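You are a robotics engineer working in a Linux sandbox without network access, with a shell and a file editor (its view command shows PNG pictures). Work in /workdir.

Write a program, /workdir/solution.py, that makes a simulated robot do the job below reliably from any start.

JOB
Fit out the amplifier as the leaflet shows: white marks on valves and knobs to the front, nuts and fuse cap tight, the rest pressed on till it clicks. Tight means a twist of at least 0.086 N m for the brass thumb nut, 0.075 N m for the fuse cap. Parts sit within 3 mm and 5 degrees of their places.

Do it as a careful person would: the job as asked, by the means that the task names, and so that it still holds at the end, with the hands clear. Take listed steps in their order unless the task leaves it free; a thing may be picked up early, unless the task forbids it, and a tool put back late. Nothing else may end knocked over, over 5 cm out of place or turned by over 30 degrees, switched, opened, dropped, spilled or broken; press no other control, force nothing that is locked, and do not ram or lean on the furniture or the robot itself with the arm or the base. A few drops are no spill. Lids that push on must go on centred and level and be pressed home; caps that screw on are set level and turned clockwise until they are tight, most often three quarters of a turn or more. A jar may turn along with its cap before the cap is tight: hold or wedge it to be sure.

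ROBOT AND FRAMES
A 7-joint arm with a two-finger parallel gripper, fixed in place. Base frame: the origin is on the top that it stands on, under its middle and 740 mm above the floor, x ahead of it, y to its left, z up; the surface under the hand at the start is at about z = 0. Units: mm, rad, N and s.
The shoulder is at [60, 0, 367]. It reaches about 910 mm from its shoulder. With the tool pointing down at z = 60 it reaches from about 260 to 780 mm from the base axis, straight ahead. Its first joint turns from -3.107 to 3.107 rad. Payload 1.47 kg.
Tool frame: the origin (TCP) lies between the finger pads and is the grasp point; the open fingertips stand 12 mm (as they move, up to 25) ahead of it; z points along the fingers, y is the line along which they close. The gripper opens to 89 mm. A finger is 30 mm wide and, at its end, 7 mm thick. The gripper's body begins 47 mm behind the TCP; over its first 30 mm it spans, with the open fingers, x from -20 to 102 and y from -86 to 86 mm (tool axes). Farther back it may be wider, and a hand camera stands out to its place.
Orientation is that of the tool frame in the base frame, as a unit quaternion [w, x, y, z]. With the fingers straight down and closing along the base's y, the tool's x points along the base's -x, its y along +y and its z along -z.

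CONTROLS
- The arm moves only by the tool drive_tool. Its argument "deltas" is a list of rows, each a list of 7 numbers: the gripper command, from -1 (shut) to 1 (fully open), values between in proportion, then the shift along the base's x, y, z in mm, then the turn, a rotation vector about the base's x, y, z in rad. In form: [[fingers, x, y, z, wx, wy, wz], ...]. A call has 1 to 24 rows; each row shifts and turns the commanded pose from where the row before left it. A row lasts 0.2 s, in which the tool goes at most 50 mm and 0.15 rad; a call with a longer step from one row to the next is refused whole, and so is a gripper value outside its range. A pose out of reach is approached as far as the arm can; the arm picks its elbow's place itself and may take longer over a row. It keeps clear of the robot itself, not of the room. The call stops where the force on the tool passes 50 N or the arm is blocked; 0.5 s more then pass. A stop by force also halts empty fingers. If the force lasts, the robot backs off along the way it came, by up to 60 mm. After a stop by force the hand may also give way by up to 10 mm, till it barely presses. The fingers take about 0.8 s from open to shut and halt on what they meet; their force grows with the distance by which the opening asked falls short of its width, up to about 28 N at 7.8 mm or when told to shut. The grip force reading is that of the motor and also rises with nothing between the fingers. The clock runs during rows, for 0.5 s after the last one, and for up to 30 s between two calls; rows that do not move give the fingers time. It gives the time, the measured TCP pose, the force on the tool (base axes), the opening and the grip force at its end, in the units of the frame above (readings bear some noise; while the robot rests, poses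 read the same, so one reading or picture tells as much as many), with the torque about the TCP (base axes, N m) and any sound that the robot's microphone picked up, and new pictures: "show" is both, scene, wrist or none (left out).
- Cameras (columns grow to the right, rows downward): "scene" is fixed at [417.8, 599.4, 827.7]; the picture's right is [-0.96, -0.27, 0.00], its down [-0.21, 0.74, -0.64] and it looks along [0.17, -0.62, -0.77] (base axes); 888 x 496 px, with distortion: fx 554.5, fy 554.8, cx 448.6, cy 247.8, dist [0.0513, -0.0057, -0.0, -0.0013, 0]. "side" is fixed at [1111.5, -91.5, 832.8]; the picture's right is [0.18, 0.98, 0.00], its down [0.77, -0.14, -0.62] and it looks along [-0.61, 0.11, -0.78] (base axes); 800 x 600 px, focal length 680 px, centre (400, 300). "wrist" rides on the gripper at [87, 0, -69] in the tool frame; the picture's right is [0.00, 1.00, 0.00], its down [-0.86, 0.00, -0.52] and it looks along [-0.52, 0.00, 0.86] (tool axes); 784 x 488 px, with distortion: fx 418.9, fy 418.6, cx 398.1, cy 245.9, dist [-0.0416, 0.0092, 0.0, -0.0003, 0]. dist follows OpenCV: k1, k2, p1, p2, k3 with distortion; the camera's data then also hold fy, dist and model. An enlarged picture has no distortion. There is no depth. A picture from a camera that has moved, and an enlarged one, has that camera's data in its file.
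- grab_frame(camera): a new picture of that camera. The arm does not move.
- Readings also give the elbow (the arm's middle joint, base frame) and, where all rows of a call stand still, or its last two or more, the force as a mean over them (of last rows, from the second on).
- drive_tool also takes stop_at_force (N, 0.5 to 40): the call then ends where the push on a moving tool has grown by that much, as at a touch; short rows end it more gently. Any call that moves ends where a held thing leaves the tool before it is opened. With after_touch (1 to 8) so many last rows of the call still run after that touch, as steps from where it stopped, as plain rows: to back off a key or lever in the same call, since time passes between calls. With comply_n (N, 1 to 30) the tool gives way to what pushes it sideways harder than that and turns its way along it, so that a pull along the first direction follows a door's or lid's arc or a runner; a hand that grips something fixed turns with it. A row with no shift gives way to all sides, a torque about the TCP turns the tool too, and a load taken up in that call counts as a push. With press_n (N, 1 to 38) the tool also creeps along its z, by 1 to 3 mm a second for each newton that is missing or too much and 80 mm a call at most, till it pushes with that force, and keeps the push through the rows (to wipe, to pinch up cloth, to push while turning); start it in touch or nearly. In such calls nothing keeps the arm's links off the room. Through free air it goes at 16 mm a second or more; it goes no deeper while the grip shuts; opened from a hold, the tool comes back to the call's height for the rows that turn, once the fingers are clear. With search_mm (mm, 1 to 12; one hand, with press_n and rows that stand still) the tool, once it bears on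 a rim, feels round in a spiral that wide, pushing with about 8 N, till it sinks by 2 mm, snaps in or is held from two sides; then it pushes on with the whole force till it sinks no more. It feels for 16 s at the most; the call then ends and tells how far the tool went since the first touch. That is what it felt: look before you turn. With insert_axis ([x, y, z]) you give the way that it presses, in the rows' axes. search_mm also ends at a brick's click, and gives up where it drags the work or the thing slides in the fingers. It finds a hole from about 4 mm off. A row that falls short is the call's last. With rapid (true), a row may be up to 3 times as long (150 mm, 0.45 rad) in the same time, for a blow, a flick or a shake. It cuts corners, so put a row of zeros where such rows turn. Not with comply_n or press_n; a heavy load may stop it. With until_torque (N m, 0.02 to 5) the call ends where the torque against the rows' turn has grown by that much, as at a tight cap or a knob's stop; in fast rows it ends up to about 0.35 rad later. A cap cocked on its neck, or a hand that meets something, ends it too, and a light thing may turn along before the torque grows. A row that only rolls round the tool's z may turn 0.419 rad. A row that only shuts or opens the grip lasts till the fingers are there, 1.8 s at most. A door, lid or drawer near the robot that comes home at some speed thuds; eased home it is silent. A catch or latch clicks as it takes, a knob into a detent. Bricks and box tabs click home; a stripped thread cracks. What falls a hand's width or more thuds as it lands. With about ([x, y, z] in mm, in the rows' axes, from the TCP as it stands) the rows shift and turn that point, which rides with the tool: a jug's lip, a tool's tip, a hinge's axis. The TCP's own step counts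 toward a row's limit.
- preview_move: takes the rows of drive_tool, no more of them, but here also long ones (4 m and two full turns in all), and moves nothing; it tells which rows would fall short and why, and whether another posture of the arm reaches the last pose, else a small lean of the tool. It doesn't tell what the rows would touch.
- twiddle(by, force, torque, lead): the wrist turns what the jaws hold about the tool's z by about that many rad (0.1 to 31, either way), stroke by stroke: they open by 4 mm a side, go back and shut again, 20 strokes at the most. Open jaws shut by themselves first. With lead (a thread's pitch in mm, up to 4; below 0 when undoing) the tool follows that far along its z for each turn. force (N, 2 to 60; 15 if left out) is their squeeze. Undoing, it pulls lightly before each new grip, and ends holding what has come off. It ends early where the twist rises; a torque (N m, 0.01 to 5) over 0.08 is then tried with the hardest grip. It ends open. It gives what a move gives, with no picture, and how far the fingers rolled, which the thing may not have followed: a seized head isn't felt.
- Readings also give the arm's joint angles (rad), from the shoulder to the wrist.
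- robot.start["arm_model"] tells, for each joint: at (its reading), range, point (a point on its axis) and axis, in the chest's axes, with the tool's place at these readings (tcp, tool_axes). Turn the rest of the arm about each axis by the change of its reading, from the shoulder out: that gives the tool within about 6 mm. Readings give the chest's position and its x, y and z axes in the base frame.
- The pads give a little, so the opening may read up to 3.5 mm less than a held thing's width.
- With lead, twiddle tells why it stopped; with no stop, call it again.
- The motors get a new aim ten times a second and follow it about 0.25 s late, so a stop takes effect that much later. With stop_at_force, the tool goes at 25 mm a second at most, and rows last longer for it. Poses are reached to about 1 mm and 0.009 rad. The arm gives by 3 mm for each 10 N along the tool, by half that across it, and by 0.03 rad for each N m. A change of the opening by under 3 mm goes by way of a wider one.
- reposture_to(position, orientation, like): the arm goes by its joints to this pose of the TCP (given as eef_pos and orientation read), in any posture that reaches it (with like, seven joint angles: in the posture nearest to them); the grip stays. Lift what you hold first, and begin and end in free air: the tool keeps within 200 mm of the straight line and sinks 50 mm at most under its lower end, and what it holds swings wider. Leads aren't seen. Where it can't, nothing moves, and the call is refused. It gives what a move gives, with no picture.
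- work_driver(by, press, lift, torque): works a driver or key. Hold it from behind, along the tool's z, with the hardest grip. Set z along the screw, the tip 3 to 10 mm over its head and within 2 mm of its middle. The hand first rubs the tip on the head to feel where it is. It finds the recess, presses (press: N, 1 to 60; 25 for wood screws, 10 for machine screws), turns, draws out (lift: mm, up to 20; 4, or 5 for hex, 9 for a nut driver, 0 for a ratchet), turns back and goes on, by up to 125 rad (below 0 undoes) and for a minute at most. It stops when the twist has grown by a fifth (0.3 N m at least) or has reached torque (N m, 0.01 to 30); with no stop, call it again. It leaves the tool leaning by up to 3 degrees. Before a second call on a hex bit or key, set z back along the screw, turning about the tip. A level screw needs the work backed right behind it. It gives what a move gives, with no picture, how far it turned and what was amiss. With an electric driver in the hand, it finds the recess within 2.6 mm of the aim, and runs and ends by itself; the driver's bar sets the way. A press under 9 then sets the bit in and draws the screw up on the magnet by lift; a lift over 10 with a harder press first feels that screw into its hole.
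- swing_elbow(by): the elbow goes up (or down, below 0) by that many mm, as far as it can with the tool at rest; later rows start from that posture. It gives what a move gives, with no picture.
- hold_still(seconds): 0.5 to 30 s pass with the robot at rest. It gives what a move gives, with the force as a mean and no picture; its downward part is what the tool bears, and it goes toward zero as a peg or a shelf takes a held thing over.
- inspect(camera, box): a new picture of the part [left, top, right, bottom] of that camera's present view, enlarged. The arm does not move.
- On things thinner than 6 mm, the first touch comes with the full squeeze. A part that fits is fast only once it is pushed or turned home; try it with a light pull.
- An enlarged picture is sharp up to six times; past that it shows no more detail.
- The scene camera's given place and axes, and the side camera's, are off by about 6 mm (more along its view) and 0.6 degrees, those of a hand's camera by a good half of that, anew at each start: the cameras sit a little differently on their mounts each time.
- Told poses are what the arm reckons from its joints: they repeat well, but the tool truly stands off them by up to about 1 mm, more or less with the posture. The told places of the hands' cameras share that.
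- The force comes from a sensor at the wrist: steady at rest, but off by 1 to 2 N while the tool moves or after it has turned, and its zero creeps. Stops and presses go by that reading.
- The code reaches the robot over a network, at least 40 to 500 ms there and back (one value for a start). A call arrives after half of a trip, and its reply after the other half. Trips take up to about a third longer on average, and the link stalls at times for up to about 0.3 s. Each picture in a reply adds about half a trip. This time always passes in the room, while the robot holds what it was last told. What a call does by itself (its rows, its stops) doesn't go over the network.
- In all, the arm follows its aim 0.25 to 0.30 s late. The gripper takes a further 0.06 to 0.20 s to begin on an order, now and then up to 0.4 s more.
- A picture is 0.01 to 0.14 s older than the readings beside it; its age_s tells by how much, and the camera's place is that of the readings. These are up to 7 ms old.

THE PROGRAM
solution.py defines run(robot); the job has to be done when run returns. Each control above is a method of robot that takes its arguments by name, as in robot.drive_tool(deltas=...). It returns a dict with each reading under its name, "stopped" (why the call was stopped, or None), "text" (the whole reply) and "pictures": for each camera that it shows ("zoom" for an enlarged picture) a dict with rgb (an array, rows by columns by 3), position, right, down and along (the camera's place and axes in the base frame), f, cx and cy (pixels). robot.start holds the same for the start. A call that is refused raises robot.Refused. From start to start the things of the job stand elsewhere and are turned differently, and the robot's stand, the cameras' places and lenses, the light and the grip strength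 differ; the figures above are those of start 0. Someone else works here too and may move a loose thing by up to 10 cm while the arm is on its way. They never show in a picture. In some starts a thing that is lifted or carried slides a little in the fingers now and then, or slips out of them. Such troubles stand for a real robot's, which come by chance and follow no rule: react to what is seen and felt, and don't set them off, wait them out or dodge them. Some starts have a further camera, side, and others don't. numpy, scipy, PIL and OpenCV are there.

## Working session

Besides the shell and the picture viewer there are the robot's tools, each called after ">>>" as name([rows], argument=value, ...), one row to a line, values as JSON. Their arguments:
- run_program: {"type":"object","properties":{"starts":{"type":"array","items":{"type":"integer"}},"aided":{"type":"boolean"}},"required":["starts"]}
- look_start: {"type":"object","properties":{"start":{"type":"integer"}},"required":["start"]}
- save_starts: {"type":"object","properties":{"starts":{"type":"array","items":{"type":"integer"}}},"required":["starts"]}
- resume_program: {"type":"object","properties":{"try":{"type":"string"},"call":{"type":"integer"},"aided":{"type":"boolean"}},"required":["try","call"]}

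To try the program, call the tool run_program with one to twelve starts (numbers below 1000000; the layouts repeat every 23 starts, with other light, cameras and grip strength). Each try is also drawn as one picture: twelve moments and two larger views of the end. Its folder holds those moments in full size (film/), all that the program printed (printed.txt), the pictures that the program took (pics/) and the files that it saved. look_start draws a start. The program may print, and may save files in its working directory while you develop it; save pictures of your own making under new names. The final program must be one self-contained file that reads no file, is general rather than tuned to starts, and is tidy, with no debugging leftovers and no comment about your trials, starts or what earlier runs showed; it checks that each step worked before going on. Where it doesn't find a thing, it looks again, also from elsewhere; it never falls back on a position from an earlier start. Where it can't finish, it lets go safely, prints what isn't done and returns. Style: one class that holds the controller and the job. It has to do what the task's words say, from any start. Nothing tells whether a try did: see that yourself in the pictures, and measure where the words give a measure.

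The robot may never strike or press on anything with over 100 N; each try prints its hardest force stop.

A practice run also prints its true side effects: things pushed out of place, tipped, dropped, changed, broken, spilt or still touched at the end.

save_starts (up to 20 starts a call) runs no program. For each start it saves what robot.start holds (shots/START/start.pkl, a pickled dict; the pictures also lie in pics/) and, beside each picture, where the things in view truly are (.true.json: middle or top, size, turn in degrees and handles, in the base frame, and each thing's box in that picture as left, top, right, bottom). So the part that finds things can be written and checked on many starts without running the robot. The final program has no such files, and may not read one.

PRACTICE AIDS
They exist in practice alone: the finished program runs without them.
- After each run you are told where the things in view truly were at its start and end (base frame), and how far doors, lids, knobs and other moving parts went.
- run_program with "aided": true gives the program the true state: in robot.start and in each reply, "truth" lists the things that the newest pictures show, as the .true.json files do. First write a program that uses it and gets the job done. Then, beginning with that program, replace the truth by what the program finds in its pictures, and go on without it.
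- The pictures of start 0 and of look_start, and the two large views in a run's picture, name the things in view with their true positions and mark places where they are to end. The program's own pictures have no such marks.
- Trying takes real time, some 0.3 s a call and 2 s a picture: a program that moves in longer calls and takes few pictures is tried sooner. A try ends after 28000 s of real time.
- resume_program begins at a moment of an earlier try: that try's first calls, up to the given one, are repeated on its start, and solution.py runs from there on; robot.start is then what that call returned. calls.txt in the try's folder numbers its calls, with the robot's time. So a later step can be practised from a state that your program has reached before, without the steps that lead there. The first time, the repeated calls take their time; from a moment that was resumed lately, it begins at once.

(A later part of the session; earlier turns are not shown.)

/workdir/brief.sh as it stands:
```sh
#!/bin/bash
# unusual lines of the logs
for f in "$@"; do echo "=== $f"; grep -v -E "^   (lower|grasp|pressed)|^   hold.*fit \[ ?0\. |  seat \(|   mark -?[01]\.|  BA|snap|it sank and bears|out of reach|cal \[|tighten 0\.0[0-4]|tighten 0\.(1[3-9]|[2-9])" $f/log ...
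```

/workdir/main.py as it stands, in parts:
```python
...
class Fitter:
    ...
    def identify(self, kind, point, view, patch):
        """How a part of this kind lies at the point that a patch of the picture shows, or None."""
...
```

```bash
cd /workdir; cat > b2.sh <<'E'
#!/bin/bash
W=${W:-150} ./brief.sh "$@" | grep -v -E "^Trouble: the .* slipped|TROUBLE|reposture|heard: thud|^\{" | sed -E -e "s/'axis', //; s/'true', /T/; s/[()']//g; s/(\.[0-9])[0-9]([], ])/\1\2/g" | awk '/identify.*None/{n++; next} {if(n){print "  ("n" misses)"; n=0} print}' | awk '/ == /{if($0~prev&&prev!="")next; prev=$4" "$5} {print}'
E
chmod +x b2.sh; ./b2.sh runs/029_start5 runs/029_start13 runs/029_start23
```

```text
=== runs/029_start5
[49 t62] survey 16 min 0.5 missing [] 
[549 t654] == valve guard [-90. 0. 0.]
 DROP valve guard at [-217.5 -3.1 52.4]
[572 t682] identify gu [-172.3 -67.7 -28. ] 2217 [-188.4, -72.3, -27.3 ], [ 0.9, 0.2 , -0.0], 0.6 T[-187.4, -73.6, -2
[572 t682] survey 7 min 0.5 missing [] gu-226,-80 0.67
[572 t682] shift gu [-188.4 -72.3 -27.3 ] yaw 146 lean 15 -> 75 to [-336. 82. -50.] lying False drop 0 cost 101 off [-57.7 -0. 39.5]
 # 586 t 718.2 the forearm leant on something, up to 4 N
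 # 588 t 719.7 the forearm leant on something, up to 26 N
 ## ts allow a turn about the tools z of: [5.236, -1.047] | the forearm leant on something, up to 34 N | chest position: [-0.2, 0.4, 367.0] | chest a
 # 590 t 721.9 the forearm leant on something, up to 34 N
 # 590 t 721.9 stopped in row 8: the arm was blocked forearm on something outside; the commanded pose is now the measured one
 # 591 t 723.4 the forearm leant on something, up to 20 N
 # 592 t 724.7 the forearm leant on something, up to 15 N
[644 t788] == fuse [-96. -54. 0.]
 hold [ 3.9 0.7 43.7] tilt [-90.1 3.3 0.1] op 6.0 fit [ 1. 0.5 0.7 -4.1 0.6 2.7 ] true-est [-2.3 -1.8 2.3] yaw 0.1
 # 666 t 819.9 the tool went since the first touch: [1.7, 0.7, -19.8]awk: cmd. line:1: (FILENAME=- FNR=19) fatal: invalid regexp: unbalanced [: /fuse [-96./
```

```bash
cd /workdir && cat > b2.sh <<'E'
#!/bin/bash
W=${W:-150} ./brief.sh "$@" | grep -v -E "^Trouble: the .* slipped|TROUBLE|reposture|heard: thud|^\{|  ## | ## " | sed -E -e "s/'axis', //; s/'true', /T/; s/[()']//g; s/(\.[0-9])[0-9]([], ])/\1\2/g" | awk '/identify.*None/{n++; next} {if(n){print "  ("n" misses)"; n=0} print}' | awk '/ == /{k=$4 $5 $6; if(k==prev)next; prev=k} {print}'
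E
./b2.sh runs/029_start5 | tail -n +16; ./b2.sh runs/029_start13 runs/029_start23
```

```text
 # 666 t 819.9 the tool went since the first touch: [1.7, 0.7, -19.8]
[669 t823] == fuse cap [-96. -54. 12.]
 DROP fuse cap at [-119.0 -61.9 87.1]
[689 t847] survey 4 min 0.6 missing [] fc-191,-2 0.68
[689 t847] shift fc [-190.5 -1.9 -38. ] yaw -74 lean 0 -> 0 to [-336. 82. -50.] lying False drop 0 cost 54 off [-4. -0. 41.9]
Trouble: the fingers did not close on the fuse cap.
[703 t871] survey 4 min 0.6 missing [] fc-191,-1 0.67
[703 t871] shift fc [-191.3 -1.4 -38. ] yaw -150 lean nan -> 0 to [-336. 82. -50.] lying False drop 0 cost 54 off [ 9. 0. 41.9]
Trouble: the fingers did not close on the fuse cap.
[723 t906] survey 4 min 0.6 missing [] fc-261,-2 0.69
[723 t906] shift fc [-261.4 -2.4 -38. ] yaw -97 lean 0 -> 0 to [-336. 82. -50.] lying False drop 0 cost 54 off [-4. -0. 41.9]
Trouble: the fuse cap is no longer where it was.
GIVEN UP fuse cap
[728 t920] == lamp lens [-52. -54. 0.]
 # 750 t 953.1 the tool went since the first touch: [-2.1, -2.0, -4.1]
[753 t956] == large knob [ -0. -54. 3.]
 DROP large knob at [ 25.3 -60.8 48.4]
[790 t1002] identify lk [ 37.9 -77.3 18. ] 527 [ 48.7, -77.6, 10.1], [-0.0, 0.0, 1. ], 0.7 T[ 50.1 , -77.6 , 10.2],
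[790 t1002] survey 2 min 0.6 missing [] lk49,-78 0.72
[790 t1002] shift lk [ 48.7 -77.6 10.1] yaw 16 lean 0 -> -0 to [-335.9 82.1 -49.7] lying False drop 0 cost 18 off [ 1.0 -0.0 29.2]
 hold [ 1.2 -0.0 28.8] tilt [16.4 0.2 0.8] op 36.0 fit [ 0. 0.7 0.3 3. -0.1 -24.1] true-est [-0.4 -0.8 0.5] yaw 137.0
[833 t1062] == small knob [ 70. -54. 3.]
 DROP small knob at [224.3 -92.8 -9.8]
[860 t1091] survey 1 min 0.6 missing [] 
real 1917 wall 44 fitted 16
=== runs/029_start13
[48 t76] survey 16 min 0.5 missing [] 
[48 t76] == transformer cover [-0. 62. 0.]
 DROP transformer cover at [-0.4 61.5 79.3]
[79 t138] identify cov [-71.8 64.6 36. ] 2733 [-48.9, 59.7, 40.3 ], [ 0.9, 0.1, -0.2], 0.6 T[-48.9, 60.0, 41.2], 
[79 t138] survey 16 min 0.6 missing [] cov-71,57 0.63
[79 t138] shift cov [-48.9 59.7 40.3 ] yaw 142 lean 38 -> 68 to [ 336. -100. -49.9] lying False drop 0 cost 109 off [-17.4 0. 26.9]
 hold [-17.2 -0.3 27.2] tilt [179.7 -67.1 0.0] op 54.0 fit [ 0. 0.5 0.6 -1.7 -0.2 -11.9 ] true-est [-0.3 0.7 -0.1] yaw -0.2
Trouble: the transformer cover does not go into its seat.
Trouble: the transformer cover does not go into its seat.
Trouble: the transformer cover does not go into its seat.
GIVEN UP transformer cover
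Stopped: cover.
Not done: brass thumb nut, brass thumb nut, capacitor, capacitor, small valve, small valve, large valve, large valve, valve guard, valve guard, fuse, 
real 557 wall 28 fitted 1
=== runs/029_start23
[52 t88] survey 16 min 0.6 missing [] 
[52 t88] == transformer cover [ 0. 62. 0.]
 DROP transformer cover at [-49.6 67.7 79.1]
[83 t153] identify cov [-103.1 75.3 30. ] 2612 [-77.2, 64.7, 24.0], [ 0. , 0.0, -1. ], 0.6 T[-77.7, 64.2, 25.2], 0
[83 t153] survey 16 min 0.6 missing [] cov-77,64 0.64
[83 t153] shift cov [-77.2 64.7 24.0] yaw 131 lean 53 -> -38 to [ 315.4 -111.3 -15. ] lying True drop 0 cost 478 off [11.1 0.3 2.0]
[119 t259] identify cov [ 351.4 -108.2 -24. ] 3390 [335.4, -99.8, -14.9], [-0.8, -0.5 , 0. ], 0.6 T[335.1, -99.8, -1
[119 t259] shift cov [335.4 -99.8 -14.9] yaw 165 lean 53 -> -37 to [ 336. -100. -50.] lying False drop 0 cost 83 off [16.2 -0. 28.4]
 hold [20.0 0.0 33.9 ] tilt [ 0.5 40.7 -0.3 ] op 54.1 fit [ 1. 0. 0.3 -0.2 0.0 -7.0] true-est [-2.2 0.1 -6.2] yaw -179.8
 hold [20.0 0.0 33.8] tilt [ 0.5 40.7 -0.3 ] op 54.1 fit [ 0. 0.2 0.2 -3.6 0.1 -23.6] true-est [-1.9 0.2 -7.2] yaw 179.8
[409 t779] == capacitor [-90. 62. 0.]
Trouble: the capacitor is no longer where it was.
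[423 t800] survey 13 min 0.6 missing [] cap154,42 0.70
[600 t1079] == valve guard [-90. 0. 0.]
 DROP valve guard at [-166.4 -1.5 102.6]
[623 t1116] identify gu [-137.7 -27.2 -28. ] 2347 [-164.6 , -16.7, -4.8], [ 0.5, -0.2, 0.7], 0.6 T[-164.0, -17.7, -
[623 t1116] survey 7 min 0.6 missing [] gu-187,-6 0.63
[623 t1116] shift gu [-164.6 -16.7 -4.8] yaw 110 lean 7 -> 49 to [-336. 82. -50.] lying False drop 0 cost 55 off [-40.8 0. 54.1 ]
 # 637 t 1155.8 the forearm leant on something, up to 4 N
[712 t1275] == fuse cap [-96. -54. 12.]
[945 t1576] tighten 0.105
[974 t1618] == large knob [ -0. -54. 3.]
 DROP large knob at [ 99.3 -80.8 37.2]
[1008 t1674] identify lk [ 171.7 -127.1 -32. ] 614 [ 167.3, -120.0, -39.6], [ 0.0, -0.0, -1. ], 0.7 T[ 167.6 , -120.3
[1008 t1674] survey 2 min 0.7 missing [] lk167,-120 0.71
[1008 t1674] shift lk [ 167.3 -120.0 -39.6] yaw -99 lean 67 -> -22 to [-336.0 92. -32.0] lying True drop 0 cost 473 off [-1.5 -0. 15.1]
[1034 t1730] identify lk [-182.7 208.4 48. ] 455 [-193.0, 217.0, 65.8], [-0.0, 0.8, 0.5], 0.4 T[-335.1 , 82.7, -30.
[1034 t1730] shift lk [-193.0 217.0 65.8] yaw 47 lean 23 -> 10 to [-336. 92. -32.1] lying True drop 0 cost 483 off [-0.6 -0. 22.1]
Trouble: the fingers did not close on the large knob.
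[1059 t1772] identify lk [-182.3 208.6 48. ] 466 [-193.2, 218.1, 64.6], [0. , 0.8, 0.5], 0.4 T[-335.1 , 82.7, -30.73
[1059 t1772] survey 2 min 0.4 missing [] 
[1059 t1772] shift lk [-193.2 218.1 64.6] yaw 45 lean 0 -> 32 to [-282.5 91.6 -32.1] lying True drop 0 cost 517 off [-6.5 0. 27.2 ]
Trouble: the fingers did not close on the large knob.
  (3 misses)
[1101 t1875] identify lk [-343.8 93.4 -32. ] 355 [-335.6, 82.9, -31.8 ], [-0.0, -1. , 0.0], 0.5 T[-335.1 , 82.7, -30.
[1101 t1875] survey 2 min 0.5 missing [] lk-335,93 0.54
[1101 t1875] shift lk [-335.6 82.9 -31.8 ] yaw 44 lean 0 -> -1 to [-336. 92. -32.] lying True drop 0 cost 419 off [-8.2 -0. 12.4]
[1116 t1911] identify lk [-183.3 208.0 48. ] 451 [-193.3, 217.4, 65.3], [-0.0, 0.8, 0.5], 0.4 T[-336.5, 84.1, -30.
[1116 t1911] shift lk [-193.3 217.4 65.3] yaw 47 lean 15 -> 18 to [-282.5 91.6 -32.1] lying True drop 0 cost 488 off [-0.9 0. 23.9]
Trouble: the fingers did not close on the large knob.
GIVEN UP large knob
[1127 t1933] == small knob [ 70. -54. 3.]
 DROP small knob at [197.8 -86.3 -1. ]
[1151 t1969] survey 1 min 0.6 missing [] 
 # 1175 t 2005.2 the tool went since the first touch: [-0.4, -0.4, -8.6]
real 3201 wall 142 fitted 16
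```

```bash
cd /workdir && W=135 ./b2.sh runs/029_start4 runs/029_start7 runs/029_start26 | grep -v -E "survey|^ hold|first touch"
```

```text
=== runs/029_start4
[509 t730] == valve guard [-90. -0. 0.]
 DROP valve guard at [-89.7 1.2 126.8]
  (26 misses)
Trouble: the valve guard does not go into its seat.
Trouble: the valve guard does not go into its seat.
Trouble: the valve guard does not go into its seat.
GIVEN UP valve guard
[865 t2032] == valve guard [90. -0. 0.]
Trouble: no valve guard was found.
Trouble: the arm was held up on its way.
Trouble: the arm was held up on its way.
  (2 misses)
[908 t2165] identify gu [-175.2 158.9 -40. ] 841 [-202.4, 173.9, 24.6], [-0.1, 0.4, -0.8], 0.5 T[-89.
Trouble: there is no room to take the valve guard.
GIVEN UP valve guard
[911 t2180] == fuse [-96. -54. 0.]
[1204 t2519] == lamp lens [-52. -54. 0.]
 DROP lamp lens at [-135.3 -70.0 49.0]
Trouble: the lamp lens does not go home.
Trouble: the lamp lens slid in the fingers.
Trouble: the lamp lens does not go into its seat.
GIVEN UP lamp lens
[1313 t2691] == large knob [ 0. -54. 3.]
 DROP large knob at [ 24.9 -61.3 47.9]
[1350 t2746] identify lk [ 47.4 -75.0 16. ] 653 [ 61.3, -69.8, 17.0], [-0.2, -0.4, 0.8], 0.6 T[ 60.91
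[1350 t2746] shift lk [ 61.3 -69.8 17.0] yaw 17 lean 22 -> 5 to [-336. 82. -50.] lying False drop 0 cost 31 off [-1.4 -0. 29.1]
[1390 t2818] == small knob [ 70. -54. 3.]
 DROP small knob at [172.2 -80.3 11.8]
real 4572 wall 38 fitted 16
=== runs/029_start7
[309 t462] == capacitor [-90. 62. 0.]
 DROP capacitor at [-31.2 66.7 84.3]
[337 t508] identify cap [-40.4 155.3 -48. ] 587 [-38.2, 153.7, -39.4], [-0.1, -0.9, 0.3], 0.7 T[-38.23
[337 t508] shift cap [-38.2 153.7 -39.4] yaw 36 lean 15 -> 55 to [ 336. -100. -50.] lying False drop 0 cost 104 off [-30.9 -0. 38.1
Trouble: the fingers met something on the way down to the capacitor.
[355 t542] identify cap [-40.0 158.8 -48. ] 592 [-38.3, 153.3, -38.5], [-0.1, -0.9, 0.3], 0.8 T[-38.2
[355 t542] shift cap [-38.3 153.3 -38.5] yaw 36 lean 15 -> 55 to [ 336. -100. -50.] lying False drop 0 cost 105 off [-30.9 0. 38.11
Trouble: the fingers met something on the way down to the capacitor.
[374 t580] identify cap [-38.9 156.9 -48. ] 696 [-37.8, 153.8, -39.2], [-0.1, -0.9, 0.3], 0.7 T[-38.2
[374 t580] shift cap [-37.8 153.8 -39.2] yaw 36 lean 0 -> 69 to [ 336. -100. -50.] lying False drop 0 cost 117 off [-50.1 -0. 28.27
[446 t689] == small valve [-31. -0. 0.]
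 DROP small valve at [-57.7 0.5 45.5]
[483 t746] identify sv [-71.4 -28.7 16. ] 1117 [-54.9, -36.2, 17.0], [ 0.9, -0.3, -0.0], 0.5 T[-54.29
[483 t746] shift sv [-54.9 -36.2 17.0] yaw 116 lean 37 -> 54 to [-190.3 -1.9 -50. ] lying False drop 0 cost 105 off [-51.6 -0. 57.4
[576 t901] == large valve [-90. -0. 0.]
 DROP large valve at [-189.4 0.3 1.5]
[611 t954] identify lv [-210.1 74.4 -34. ] 1269 [-200.6, 75.6, -31.5], [ 1. , -0.0, -0.0], 0.5 T[-200.
[611 t954] shift lv [-200.6 75.6 -31.5] yaw -49 lean 0 -> -2 to [-293.5 132.2 -33. ] lying True drop 0 cost 425 off [51.6 0. 11.0
[637 t1028] identify lv [-281.9 94.7 -34. ] 1891 [-279.6, 81.5 , -33.9], [ 0.2, -0.9, -0.0], 0.5 T[-27
[637 t1028] shift lv [-279.6 81.5 -33.9] yaw 59 lean 22 -> 69 to [-262.0 -2.1 -50. ] lying False drop 0 cost 60 off [-48.2 -0. 35.
[1010 t1529] == large knob [ -0. -54. 3.]
 DROP large knob at [ 74.5 -73.5 37.4]
[1043 t1575] identify lk [ 121.1 -119.5 -32. ] 469 [ 110.5, -120.4, -39.1], [ 0., 0., -1.], 0.6 T[ 110.5
[1043 t1575] shift lk [ 110.5 -120.4 -39.1] yaw -107 lean 68 -> -23 to [-336.0 92. -32.0] lying True drop 0 cost 474 off [-1.6 -0
  (1 misses)
[1079 t1654] identify lk [-348.2 91.0 -32. ] 377 [-338.1 , 82.5 , -31.5], [-0., -1., 0.], 0.5 T[-337.9, 8
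[1079 t1654] shift lk [-338.1 82.5 -31.5] yaw 45 lean 0 -> -0 to [-326.3 84.6 -32. ] lying True drop 0 cost 418 off [-8.0 -0. 12.2]
  (1 misses)
[1108 t1721] identify lk [-340.6 75.8 -32. ] 377 [-336.1, 81.6, -31.9], [-0.9, -0.2, 0. ], 0.4 T[-336.5
[1108 t1721] shift lk [-336.1 81.6 -31.9] yaw -30 lean 0 -> -0 to [-336.0 92. -32. ] lying True drop 0 cost 418 off [-8.0 -0. 12.2
  (3 misses)
Trouble: no large knob was found.
  (7 misses)
Trouble: no large knob was found.
  (14 misses)
Trouble: no large knob was found.
GIVEN UP large knob
[1565 t2586] == small knob [ 70. -54. 3.]
real 3768 wall 72 fitted 16
=== runs/029_start26
[71 t123] == brass thumb nut [-22. 62. 47.]
 DROP brass thumb nut at [-209.6 81.3 4.6]
[437 t660] == small valve [-31. -0. 0.]
 DROP small valve at [-58.9 -0.1 45.4]
[474 t721] identify sv [-64.8 32.1 14. ] 1195 [-52.8, 26.8, 25.9], [ 0.9, -0.3, 0.2], 0.4 T[-53.1, 2
[474 t721] shift sv [-52.8 26.8 25.9] yaw -63 lean 0 -> 15 to [ 356.4 -135.5 -34. ] lying True drop 0 cost 486 off [28.6 0. 26.1]
Trouble: the fingers did not close on the small valve.
  (3 misses)
Trouble: the small valve does not go into its seat.
Trouble: the small valve does not go into its seat.
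GIVEN UP small valve
[671 t1109] == small valve [31. -0. 0.]
Trouble: no small valve was found.
  (3 misses)
Trouble: no small valve was found.
  (3 misses)
Trouble: no small valve was found.
  (3 misses)
Trouble: no small valve was found.
GIVEN UP small valve
[1119 t2036] == valve guard [-90. 0. 0.]
 # 1137 t 2067.2 heard: pop
Trouble: the valve guard does not go into its seat.
Trouble: the valve guard does not go into its seat.
Trouble: the valve guard does not go into its seat.
Trouble: the valve guard does not go into its seat.
GIVEN UP valve guard
[1279 t2279] == fuse cap [-96. -54. 12.]
 DROP fuse cap at [-163.5 -77.2 37.1]
[1300 t2309] shift fc [-261.0 -2.5 -38. ] yaw -93 lean 0 -> 0 to [-336. 82. -50.] lying False drop 0 cost 54 off [ 6. -0. 41.9]
Trouble: the fuse cap is no longer where it was.
[1310 t2333] shift fc [-191.3 -0.5 -38. ] yaw 3 lean 0 -> 0 to [-336. 82. -50.] lying False drop 0 cost 54 off [-8. -0. 41.9]
Trouble: the fingers did not close on the fuse cap.
[1324 t2361] shift fc [-191.2 -0.8 -38. ] yaw 9 lean 0 -> 0 to [-336. 82. -50.] lying False drop 0 cost 54 off [-4. -0. 41.9]
Trouble: the fingers did not close on the fuse cap.
GIVEN UP fuse cap
[1334 t2386] == lamp lens [-52. -54. 0.]
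 # 1360 t 2430.7 heard: pop
[1368 t2442] == large knob [ -0. -54. 3.]
 DROP large knob at [ 49.4 -67.6 48.2]
[1402 t2495] identify lk [ 71.7 -76.6 18. ] 516 [ 81.5, -75.1, 10.0], [ 0., -0., 1.], 0.7 T[ 81.2 , -74.
[1402 t2495] shift lk [ 81.5 -75.1 10.0] yaw -101 lean 0 -> -0 to [-335.9 82. -49.9] lying False drop 0 cost 18 off [ 5.0 -0.0 2
[1445 t2570] == small knob [ 70. -54. 3.]
 mark 2.4 plain 0.5 138.0
real 3944 wall 58 fitted 16
```

View /workdir/start0/pics/000_scene.png

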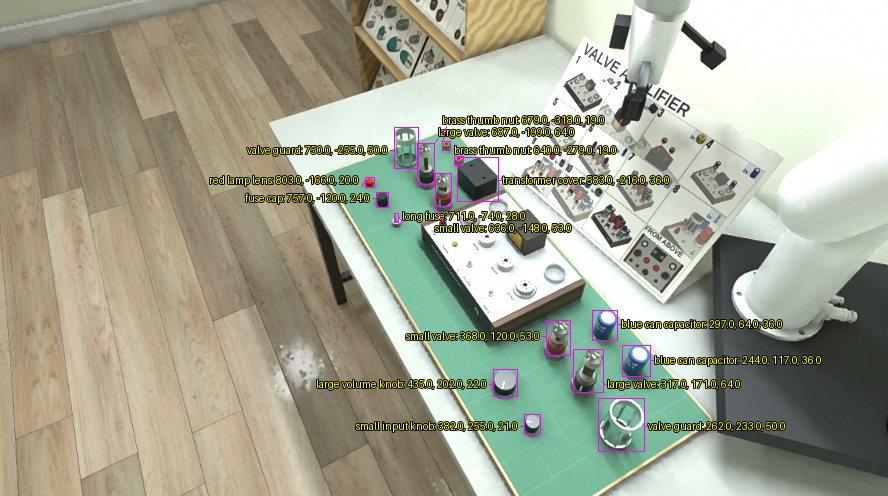

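```bash
cd /workdir; ls; wc -l main.py; sed -n 1,420p main.py
```

```text
__pycache__
b2.sh
brief.sh
data.py
dev.py
exp.py
lib.py
main.py
mont.py
o0.txt
o1.txt
p1.py
p2.py
pics
pl.py
pt.py
rig.py
runs
shots
solution.py
src
start0
t1.py
t10.py
t11.py
t12.py
t13.py
t14.py
t15.py
t16.py
t17.py
t2.py
t20.py
t21.py
t22.py
t23.py
t24.py
t25.py
t26.py
t27.py
t28.py
t29.py
t3.py
t30.py
t31.py
t32.py
t33.py
t34.py
t35.py
t36.py
t37.py
t38.py
t39.py
t4.py
t40.py
t41.py
t42.py
t43.py
t44.py
t45.py
t5.py
t6.py
t7.py
t8.py
t9.py
tw.py
view
vis.py
wall.py
1673 main.py
"""Fits out the valve amplifier in the order of its leaflet.

Lengths are in mm, angles in rad, forces in N. The chassis frame has its origin on the top
plate in the middle of the socket row, x to the right as seen from the front, y to the back.
A part's frame has its origin under its axis, on the surface that it stands on, z up.
"""
import re
from contextlib import contextmanager
from functools import lru_cache
from itertools import islice, product
from types import SimpleNamespace as Record

import cv2
import numpy as np
from scipy.optimize import least_squares
from scipy.spatial.transform import Rotation as Rot

UP = np.array([0.0, 0.0, 1.0])
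SHOULDER = np.array([60.0, 0.0, 367.0])
UPPER_ARM, FOREARM = 297.0, 352.0
ELBOW_UP = [0.0, -0.1, 0.0, 2.0, 0.0, 1.2, 0.0]
WRIST_RANGE = 2.75
FULL_OPENING = 88.8
PLUMB_LEAN = 0.543
LEANS = np.radians([0, 7, -7, 14, -14, 20, 28, 36, 45])
WIDE_LEANS = np.radians(np.arange(-37.5, 76, 7.5))
TILTS = np.radians([0, 25, 48, 68, 81, 91, 102, 120, 150, 180])
STILL = np.zeros(6)

MAT_COLOUR = np.array([90, 155, 122], "f4")
MAT_THICKNESS = 12.0
PLATE_HEIGHT = 50.0
SOCKET_TOP = 15.0
SOCKET_X = (-90.0, -31.0, 31.0, 90.0)
TILE = 40
PLAIN_MARK = 0.2
MARK_PLAY = np.radians(2.5)
LIKELY = 0.5
STUD_HOLES = [(x, 0, 47, 2.9) for x in (-22, 22)]
PIN_HOLES = [(8.73 * np.cos(a), 8.73 * np.sin(a)) for a in np.radians(np.arange(22.5, 360, 45))]


# Obstacles on and round the chassis: x, y, half length, half width, corner radius, top.
FIXTURES = ([(0, 0, 2000, 2000, 0, -PLATE_HEIGHT - MAT_THICKNESS), (0, -7, 388, 138, 0, -PLATE_HEIGHT),
             (0, 8, 123, 86, 5, 0), (0, 62, 26, 18, 5, 44), (-96, -54, 0, 0, 8, 18), (-52, -54, 0, 0, 5, 7)]
            + [(x, 0, 0, 0, 15, SOCKET_TOP) for x in SOCKET_X]
            + [(x, 62, 0, 0, 19, 10) for x in (-90, 90)]
            + [(x, 62, 0, 0, 3, 56) for x in (-22, 22)]
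            + [(x, -54, 0, 0, 3, 14) for x in (0, 70)]
            + [(-22, 370 + 20 * i, 220, 197, 5, 40 * i - 20) for i in range(7)])


def shape_of(rims=(), under=(), walls=(), holes=(), lines=(), **more):
    """The edges of a thing.

    rims (z, radius, side that shows) are seen from above and under from below. Walls are
    (z, z, radius), holes (x, y, z, radius) and lines (start, end, normals of their faces).
    """
    return Record(rims=rims, under=under, walls=walls, holes=holes, lines=lines, **more)


def kind_of(name, seats, radius, height, width, span, tips, entry, rest=0.0, half=(0, 0), cup=None,
            mark=None, thread=None, catch=True, **more):
    """A kind of part.

    It has its width over the heights in span, and is taken with the fingertips at the height
    tips. Its foot meets the seat at the height entry over the plate and ends at rest. tints
    are rims of a known colour; fallen holds the edges that matter only once it has fallen.
    """
    return shape_of(name=name, seats=seats, radius=radius, height=height, width=width, span=span,
                    tips=tips, lift=height + 14 - tips, entry=entry, rest=rest, half=half, cup=cup,
                    mark=mark, thread=thread, catch=catch, **more)


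def valve(colour, dome, glass):
    rims = [(15.6, 15.9, "near"), (33.9, 15.95, "near"), (44, 11.85, "near"), (dome - 14, 11.85, "near")]
    return dict(rims=rims + [(34.9, 14, "near"), (dome, 12.3, "all")], walls=[(17, 31, 15.9)],
                mark=((0, -16, 19), (0, -16, 31)),
                tints=[(colour, 34, 15, "near"), ("grey", dome, 6, "all")],
                cup=shape_of([(0, 17.9, "near")], radius=18, height=15, half=(0, 0)),
                fallen=shape_of(under=rims, walls=glass + [(4, 14, 9.3), (46, dome - 16, 6.5)]))


def knurled(radius, top, bore):
    ends = [(top - 1, radius + 0.85, "near"), (0.4, radius + 0.85, "near")]
    return dict(rims=[(top - 0.6, radius + 0.65, "far"), (top, radius, "near"), *ends],
                walls=[(1, top - 1, radius + 0.87)], tints=[("black", top, radius - 2, "all")],
                fallen=shape_of(under=[*ends, (0.4, radius + 0.85, "far"), (0, bore, "all")]))


def box_edges(length, width, height):
    """The twelve edges of a box with rounded corners, those of its top first."""
    half, edges = np.array([length, width, height]) / 2, []
    for along, sides in product(range(3), product((1, -1), repeat=2)):
        faces = np.delete(np.eye(3), along, axis=0) * np.c_[list(sides)]
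        centre, reach = half * (faces.sum(axis=0) + UP), (half - 5) * np.eye(3)[along]
        edges.append((centre - reach, centre + reach, faces))
    return sorted(edges, key=lambda edge: -edge[2][:, 2].sum())


SOCKET = shape_of(holes=[(x, y, 0, 1.5) for x, y in PIN_HOLES] + [(0, 0, 0, 4.2)])
COVER = kind_of("transformer cover", [(0, 62)], 4, 47, 70, (2, 45), 14, 44, half=(31, 23), catch=False,
                holes=STUD_HOLES, tints=[("black", 47, 14, "all")], lines=box_edges(70, 54, 47)[:4],
                fallen=shape_of(holes=3 * STUD_HOLES, lines=box_edges(70, 54, 47)[4:]))
NUT = kind_of("brass thumb nut", [(-22, 62), (22, 62)], 9, 14, 17.5, (5, 14), 4, 56, rest=47,
              rims=[(14, 8.38, "all"), (14, 2.72, "all"), (4.4, 8.87, "near")],
              walls=[(5, 13, 8.95)], tints=[("brass", 14, 5.5, "all")],
              thread=Record(pitch=0.8, tight=0.086, aim=0.135),
              fallen=shape_of(under=[(13.5, 8.8, "near"), (4.4, 8.87, "near"), (0, 5.5, "all"),
                                     (0, 2.72, "all")], walls=[(0.5, 4, 5.5)]))
CAPACITOR = kind_of("capacitor", [(-90, 62), (90, 62)], 15, 48, 30, (2, 47), 16, 10,
                    rims=[(48, 10.7, "all"), (47, 14.9, "far"), (1.4, 15, "near")],
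                    walls=[(3, 45, 14.9)], tints=[("blue", 47.5, 12.8, "all")],
                    fallen=shape_of([(4.5, 15, "near")], under=[(47, 14.9, "near"), (4.5, 15, "near"),
                                                                (0.5, 14.7, "all")]))
SMALL_VALVE = kind_of("small valve", [(-31, 0), (31, 0)], 16, 82, 28.5, (36, 68), 38, 14,
                      **valve("maroon", 76.3, [(38, 72, 14.2)]))
LARGE_VALVE = kind_of("large valve", [(-90, 0), (90, 0)], 17, 104, 32.5, (36, 88), 47, 14,
                      **valve("black", 97.3, [(52, 72, 16.5), (88, 96, 12.9)]))
GUARD = kind_of("valve guard", [(-90, 0), (90, 0)], 22.5, 76, 45, (62, 76), 54, 10,
                rims=[(76, 22.4, "all"), (76, 19.83, "all"), (9.35, 22.4, "near"),
                      (62, 22.4, "near"), (62, 19.83, "far")],
                walls=[(62, 75, 22.4)], tints=[("grey", 76, 21.1, "all")],
                fallen=shape_of([(0, 22.4, "near")], walls=[(1, 9, 22.4), (12, 60, 21), (12, 60, 9)],
                                under=[(z, 22.4, "near") for z in (9.35, 62, 76)] + [(0, 22.4, "all")]))
FUSE = kind_of("fuse", [(-96, -54)], 3, 32, 6, (0, 32), 22, 18, catch=False,
               rims=[(32, 2.5, "all"), (25.5, 3.05, "near")], walls=[(13, 25, 2.9)],
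               tints=[("grey", 12, 6.7, "near")],
               cup=shape_of([(12, 8.95, "all"), (12, 4.4, "near"), (0, 8.9, "near")],
                            walls=[(1, 11, 8.9)], radius=10, height=12, half=(0, 0)),
               fallen=shape_of([(z, 3, "near") for z in (0, 6.5)], walls=[(1, 13, 3), (25, 31, 3)],
                               under=[(z, 3, "near") for z in (0, 6.5, 25.5, 32)]))
FUSE_CAP = kind_of("fuse cap", [(-96, -54)], 11, 24, 22, (1, 23), 7, 18, rest=12, **knurled(10, 24, 8),
                   thread=Record(pitch=1.5, tight=0.075, aim=0.16))
LENS = kind_of("lamp lens", [(-52, -54)], 8.5, 15, 17, (0, 11.5), 3.5, 7, walls=[(1, 11, 8.44)],
               rims=[(15, 4.97, "all"), (11.5, 8.46, "all"), (0, 8.44, "near")],
               tints=[("red", 14, 5.5, "all")],
               fallen=shape_of(under=[(11.5, 8.46, "near"), (0, 8.44, "all"), (0, 5.3, "all")]))
LARGE_KNOB = kind_of("large knob", [(0, -54)], 18, 20, 36, (1, 19), 4, 14, rest=3,
                     **knurled(17, 20, 3.3), mark=((0, -5, 20), (0, -16, 20)))
SMALL_KNOB = kind_of("small knob", [(70, -54)], 11, 18, 22, (1, 17), 4, 14, rest=3,
                     **knurled(10, 18, 3.3), mark=((0, -4, 18), (0, -9, 18)))
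LEAFLET = (COVER, NUT, CAPACITOR, SMALL_VALVE, LARGE_VALVE, GUARD, FUSE, FUSE_CAP, LENS,
           LARGE_KNOB, SMALL_KNOB)


def wrap(angle):
    return (angle + np.pi) % (2 * np.pi) - np.pi


def unit(vectors):
    return vectors / np.linalg.norm(vectors, axis=-1, keepdims=True)


def level(angles):
    """Level unit vectors at these compass angles."""
    return np.stack([np.cos(angles), np.sin(angles), np.zeros_like(angles)], axis=-1)


def spin(angle):
    return Rot.from_rotvec(angle * UP)


def downward(yaw, lean=0.0):
    """Fingers down with the camera's side towards yaw, then leant towards that side."""
    return spin(yaw) * Rot.from_rotvec([np.pi, 0, 0]) * Rot.from_rotvec([0, lean, 0])


def heading(turn):
    """The yaw of a tool orientation made by downward()."""
    closing = turn.apply([0, 1, 0])
    return np.arctan2(closing[0], -closing[1])


def bearing(point):
    return np.arctan2(point[1] - SHOULDER[1], point[0] - SHOULDER[0])


def wrist_angle(point, turn):
    return wrap(heading(turn) - bearing(point))


def wrist_place(point, turn):
    """Where the arm's wrist lies from the shoulder at this pose of the tool."""
    axis = turn.apply(UP)
    arm = point - 247 * axis - SHOULDER
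    return arm - 76 * unit(arm - (arm @ axis) * axis)


def spare_reach(point, turn):
    return UPPER_ARM + FOREARM - np.linalg.norm(wrist_place(point, turn))


def elbow_room(point, turn):
    """How much farther the raised elbow may swing back at this pose; a wall may be close."""
    wrist = wrist_place(point, turn)
    length = np.linalg.norm(wrist)
    fold = (UPPER_ARM ** 2 + length ** 2 - FOREARM ** 2) / (2 * UPPER_ARM * length)
    return 90 + UPPER_ARM * np.cos(np.arcsin(wrist[2] / length) + np.arccos(np.clip(fold, -1, 1)))


def reachable(point, turn):
    wrist = wrist_place(point, turn)
    return (elbow_room(point, turn) > 0 and spare_reach(point, turn) > 5
            and abs(wrist_angle(point, turn)) < WRIST_RANGE and np.linalg.norm(point[:2]) > 240
            and abs(bearing(SHOULDER + wrist)) < 1.1 and np.linalg.norm(wrist) > 180)


def within_reach(point, turn):
    """The point, shifted away from the robot or towards it as far as the arm needs."""
    outward = level(bearing(point))
    while elbow_room(point, turn) < 0 and np.linalg.norm(point[:2]) < 600:
        point = point + 4 * outward
    while spare_reach(point, turn) < 5 and np.linalg.norm(point[:2]) > 600:
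        point = point - 4 * outward
    return point


def fingertip(opening):
    """How far the fingertips stand ahead of the TCP."""
    return np.sqrt(55 ** 2 - (opening / 2 - 9) ** 2) - 30


@lru_cache(maxsize=None)
def hand_points(opening):
    """Points on the hand and its camera, in the tool frame."""
    tip, side = fingertip(opening), opening / 2
    boxes = [((-26, 26), (0, 52), (-43, -43)), ((-32, 32), (0, 52), (-85, -85)),
             ((-38, 38), (0, 52), (-125, -125)), ((-45, 45), (0, 52), (-170, -170)),
             ((-55, 55), (0, 55), (-230, -230)),
             ((-58, -33), (0, 15), (-88, -77)), ((72, 110), (0, 16), (-90, -58)),
             ((30, 72), (0, 12), (-80, -80)),
             ((-16, 16), (side, side + 7), (tip - 40, tip)),
             ((-9, 9), (side + 14, side + 14), (tip - 40, tip - 9)),
             ((-15, 15), (side + 19, side + 19), (tip - 50, tip - 38)),
             ((-8, 8), (side + 19, side + 36), (tip - 60, tip - 50)),
             ((-8, 8), (side + 36, side + 53), (tip - 75, tip - 60))]
    half = np.array([point for box in boxes for point in product(
        *(np.linspace(low, high, int(np.ceil((high - low) / 11)) + 1) for low, high in box))])
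    return np.vstack([half, half * [1, -1, 1]])


def project(view, points):
    local = (points - view.position) @ view.axes.T
    return (local[..., :2] / np.maximum(local[..., 2:], 1) * view.f + view.centre).astype("f4")


def on_plane(view, pixels, height):
    """The points at this height that these pixels show."""
    rays = (pixels - view.centre) / view.f @ view.axes[:2] + view.axes[2]
    return view.position + rays * ((height - view.position[2]) / rays[..., 2:])


def sample(image, pixels):
    """The image's values at a table of pixels, NaN outside of it."""
    return cv2.remap(image, np.ascontiguousarray(pixels), None, cv2.INTER_LINEAR,
                     borderValue=(np.nan,) * 4)


def outline(shape, eye, origin, turn):
    """Points on the edges of a shape that show from eye, and the edges' directions."""
    local = turn.inv().apply(eye - origin)
    facing, distance = np.arctan2(local[1], local[0]), np.hypot(local[0], local[1])
    points, directions = [], []

    def add_arc(centre, radius, first, last):
        count = int(np.clip((last - first) * radius / 1.5, 4, 32))
        angles = facing + first + (np.arange(count) + 0.5) / count * (last - first)
        points.append(centre + radius * level(angles))
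        directions.append(level(angles + np.pi / 2))

    def add_line(start, end):
        count = int(np.clip(np.linalg.norm(end - start) / 2, 2, 24))
        points.append(start + np.outer((np.arange(count) + 0.5) / count, end - start))
        directions.append(np.tile(unit(end - start), (count, 1)))

    for height, radius, side in ([rim for rim in shape.rims if rim[0] <= local[2]]
                                 + [rim for rim in shape.under if rim[0] > local[2]]):
        flank = np.arccos(min(1.0, radius / max(distance, 1e-3)))
        first, last = {"all": (-np.pi, np.pi), "near": (-flank, flank),
                       "far": (flank, 2 * np.pi - flank)}[side]
        if last - first < 0.5:
            first, last = -np.pi, np.pi
        add_arc(height * UP, radius, first, last)
    for x, y, height, radius in shape.holes:
        if height < local[2]:
            add_arc(np.array([x, y, height]), radius, -np.pi, np.pi)
    for low, high, radius in shape.walls:
        if distance > radius + 0.15 * abs(local[2]):
            for sign in (-1, 1):
                foot = radius * level(facing + sign * np.arccos(radius / distance))
                add_line(foot + low * UP, foot + high * UP)
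    for start, end, faces in shape.lines:
        if (faces @ (local - start)).max() > 0:
            add_line(start, end)
    return origin + turn.apply(np.vstack(points)), turn.apply(np.vstack(directions))


def edge_offsets(view, points, directions, reach):
    """How far the picture's edges lie from these points, and along which normals."""
    rays = points - view.position
    normals = unit(np.cross(rays, directions))
    pixel = np.linalg.norm(rays[0]) / view.f
    count = int(max(4, 2 * reach / pixel))
    steps = np.arange(-count, count + 1) * pixel / 2
    strip = sample(view.light, project(view, points[:, None] + steps[:, None] * normals[:, None]))
    slope = np.nan_to_num(np.linalg.norm(np.gradient(strip, axis=1), axis=2))
    contrast = slope / np.nan_to_num(strip.mean(axis=2) + 0.003, nan=1) ** 0.7
    rising = np.diff(slope, axis=1) > 0
    peaks = contrast[:, 1:-1] * (rising[:, :-1] & ~rising[:, 1:])
    best = (np.sqrt(peaks) * (1.5 - np.abs(steps[1:-1]) / steps[-1])).argmax(axis=1)
    rows = np.arange(len(points))
    before, at, after = (slope[rows, best + i] for i in range(3))
    offsets = steps[best + 1] + pixel / 4 * (before - after) / (before - 2 * at + after - 1e-9)
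    strength = peaks[rows, best]
    return offsets, normals, strength ** 2 / (strength ** 2 + 0.012 ** 2)


def fit_pose(shape, views, origin, turn, spread, axes=np.eye(3), reaches=(1.6, 1.0, 0.6, 0.4)):
    """Moves a shape's outline onto the pictures' edges.

    spread is how far it may shift along and turn about each of axes. Returns the origin,
    the turn and the share of the outline that lies on edges.
    """
    moved = np.zeros(6)
    stiffness = np.diag(1 / np.maximum(spread, 1e-6) ** 2)
    for reach in reaches:
        slopes, offsets, weights = [], [], []
        for view in views:
            points, directions = outline(shape, view.position, origin, turn)
            offset, normals, weight = edge_offsets(view, points, directions, reach)
            slopes.append(np.c_[normals @ axes.T, np.cross(points - origin, normals) @ axes.T])
            offsets.append(np.where(weight > 0, offset, 0))
            weights.append(weight)
        slopes, offsets, weights = np.vstack(slopes), np.hstack(offsets), np.hstack(weights)
        step = np.zeros(6)
        for _ in range(6):
            misses = offsets - slopes @ step
            weighted = slopes.T * weights / (1 + (3 * misses / reach) ** 2) ** 2 / 0.3 ** 2
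            step = np.linalg.solve(weighted @ slopes + stiffness,
                                   weighted @ offsets - stiffness @ moved)
        moved += step
        origin, turn = origin + step[:3] @ axes, Rot.from_rotvec(step[3:] @ axes) * turn
    return origin, turn, np.mean(weights * (np.abs(misses) < reach * 0.6))


def socket_matches(view, centre, yaw, half, pitch, turns=(0.0,)):
    """How well a valve socket matches at each point of a level patch, and those points."""
    def patch(half):
        steps = np.arange(-int(half / pitch), int(half / pitch) + 1) * pitch
        return np.dstack([*np.meshgrid(steps, steps), np.zeros((len(steps),) * 2)])

    points, face = centre + patch(half) @ spin(yaw).as_matrix().T, patch(13)
    grey = np.nan_to_num(sample(view.smooth, project(view, points))).mean(axis=2)
    matches = []
    for turn in turns:
        gap = np.min([np.linalg.norm(face - spin(turn).apply([x, y, z]), axis=2) - radius
                      for x, y, z, radius in SOCKET.holes], axis=0)
        template = np.clip(gap / pitch + 0.5, 0, 1).astype("f4")
        matches.append(cv2.matchTemplate(grey, template, cv2.TM_CCOEFF_NORMED))
    border = len(face) // 2
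    return np.max(matches, axis=0), points[border:-border, border:-border]


def is_green(rgb):
    red, green, blue = np.moveaxis(rgb.astype("f4"), -1, 0)
    return (green > 1.25 * red + 4) & (green > 1.03 * blue) & (blue > 0.85 * red)


def footprint(kind):
    """The radius that a loose part surely takes up."""
    return kind.cup.radius if kind.cup else kind.radius + min(kind.half)


def joined(shape, other):
    return shape_of(**{key: [*getattr(shape, key), *getattr(other, key)] for key in vars(shape_of())})


def standing(kind):
    """The shape of a loose part, with the cup that it stands in."""
    return joined(kind, kind.cup) if kind.cup else kind


def digest(view, point, density=1.5):
    """The picture at so many pixels to the mm round point, as edge directions and colours."""
    scale = min(1.0, density * np.linalg.norm(point - view.position) / view.f)
    rgb = cv2.resize(view.rgb, None, fx=scale, fy=scale, interpolation=cv2.INTER_AREA).astype("f4")
    mat = is_green(rgb)
    if mat.mean() > 0.05:
        rgb *= MAT_COLOUR / np.median(rgb[mat], axis=0)
    smooth = cv2.GaussianBlur(rgb, (0, 0), 0.8)
    down, across = np.gradient(smooth, axis=(0, 1))
    tensor = np.dstack([down ** 2 - across ** 2, -2 * across * down]).reshape(*mat.shape, 2, 3)
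    power = cv2.GaussianBlur((down ** 2 + across ** 2).sum(axis=2), (0, 0), 1.5)
    edges = cv2.GaussianBlur(tensor.sum(axis=3), (0, 0), 1.5) / (power + 40)[..., None]
    red, green, blue = np.moveaxis(smooth, 2, 0) + 8
    grey = smooth.max(axis=2) + 8 < 1.3 * (smooth.min(axis=2) + 12)
    colours = {"grey": grey & (green > 70), "black": grey & (green < 160),
               "red": red > 1.5 * green, "maroon": red > 1.13 * green,
               "blue": (blue > 1.25 * green) & (blue > 1.4 * red),
               "brass": (red > green) & (green > 0.67 * red) & (green > 1.1 * blue) | (red > 215)
               & (green > 215)}
    return Record(position=view.position, axes=view.axes, f=view.f * scale, edges=edges,
                  centre=(view.centre + 0.5) * scale - 0.5,
                  colours={name: mask.astype("f4") for name, mask in colours.items()})


def edge_match(shape, digested, origin, turn, shifts=np.zeros((1, 3))):
    """How well the picture's edges suit a shape at origin plus each of shifts."""
    points, directions = outline(shape, digested.position, origin, turn)
    dx, dy = unit(project(digested, points + directions) - project(digested, points)).T
    edges = sample(digested.edges, project(digested, points + shifts[:, None]))
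    suits = (edges * np.c_[dx * dx - dy * dy, 2 * dx * dy]).sum(axis=2)
    return np.nansum(suits, axis=1) / np.maximum(np.isfinite(suits).sum(axis=1), 0.7 * len(points))


def tint_match(kind, digested, origin, turn, shifts=np.zeros((1, 3))):
    """How well the picture's colours suit a part at origin plus each of shifts."""
    shares = []
    for colour, *rim in kind.tints:
```

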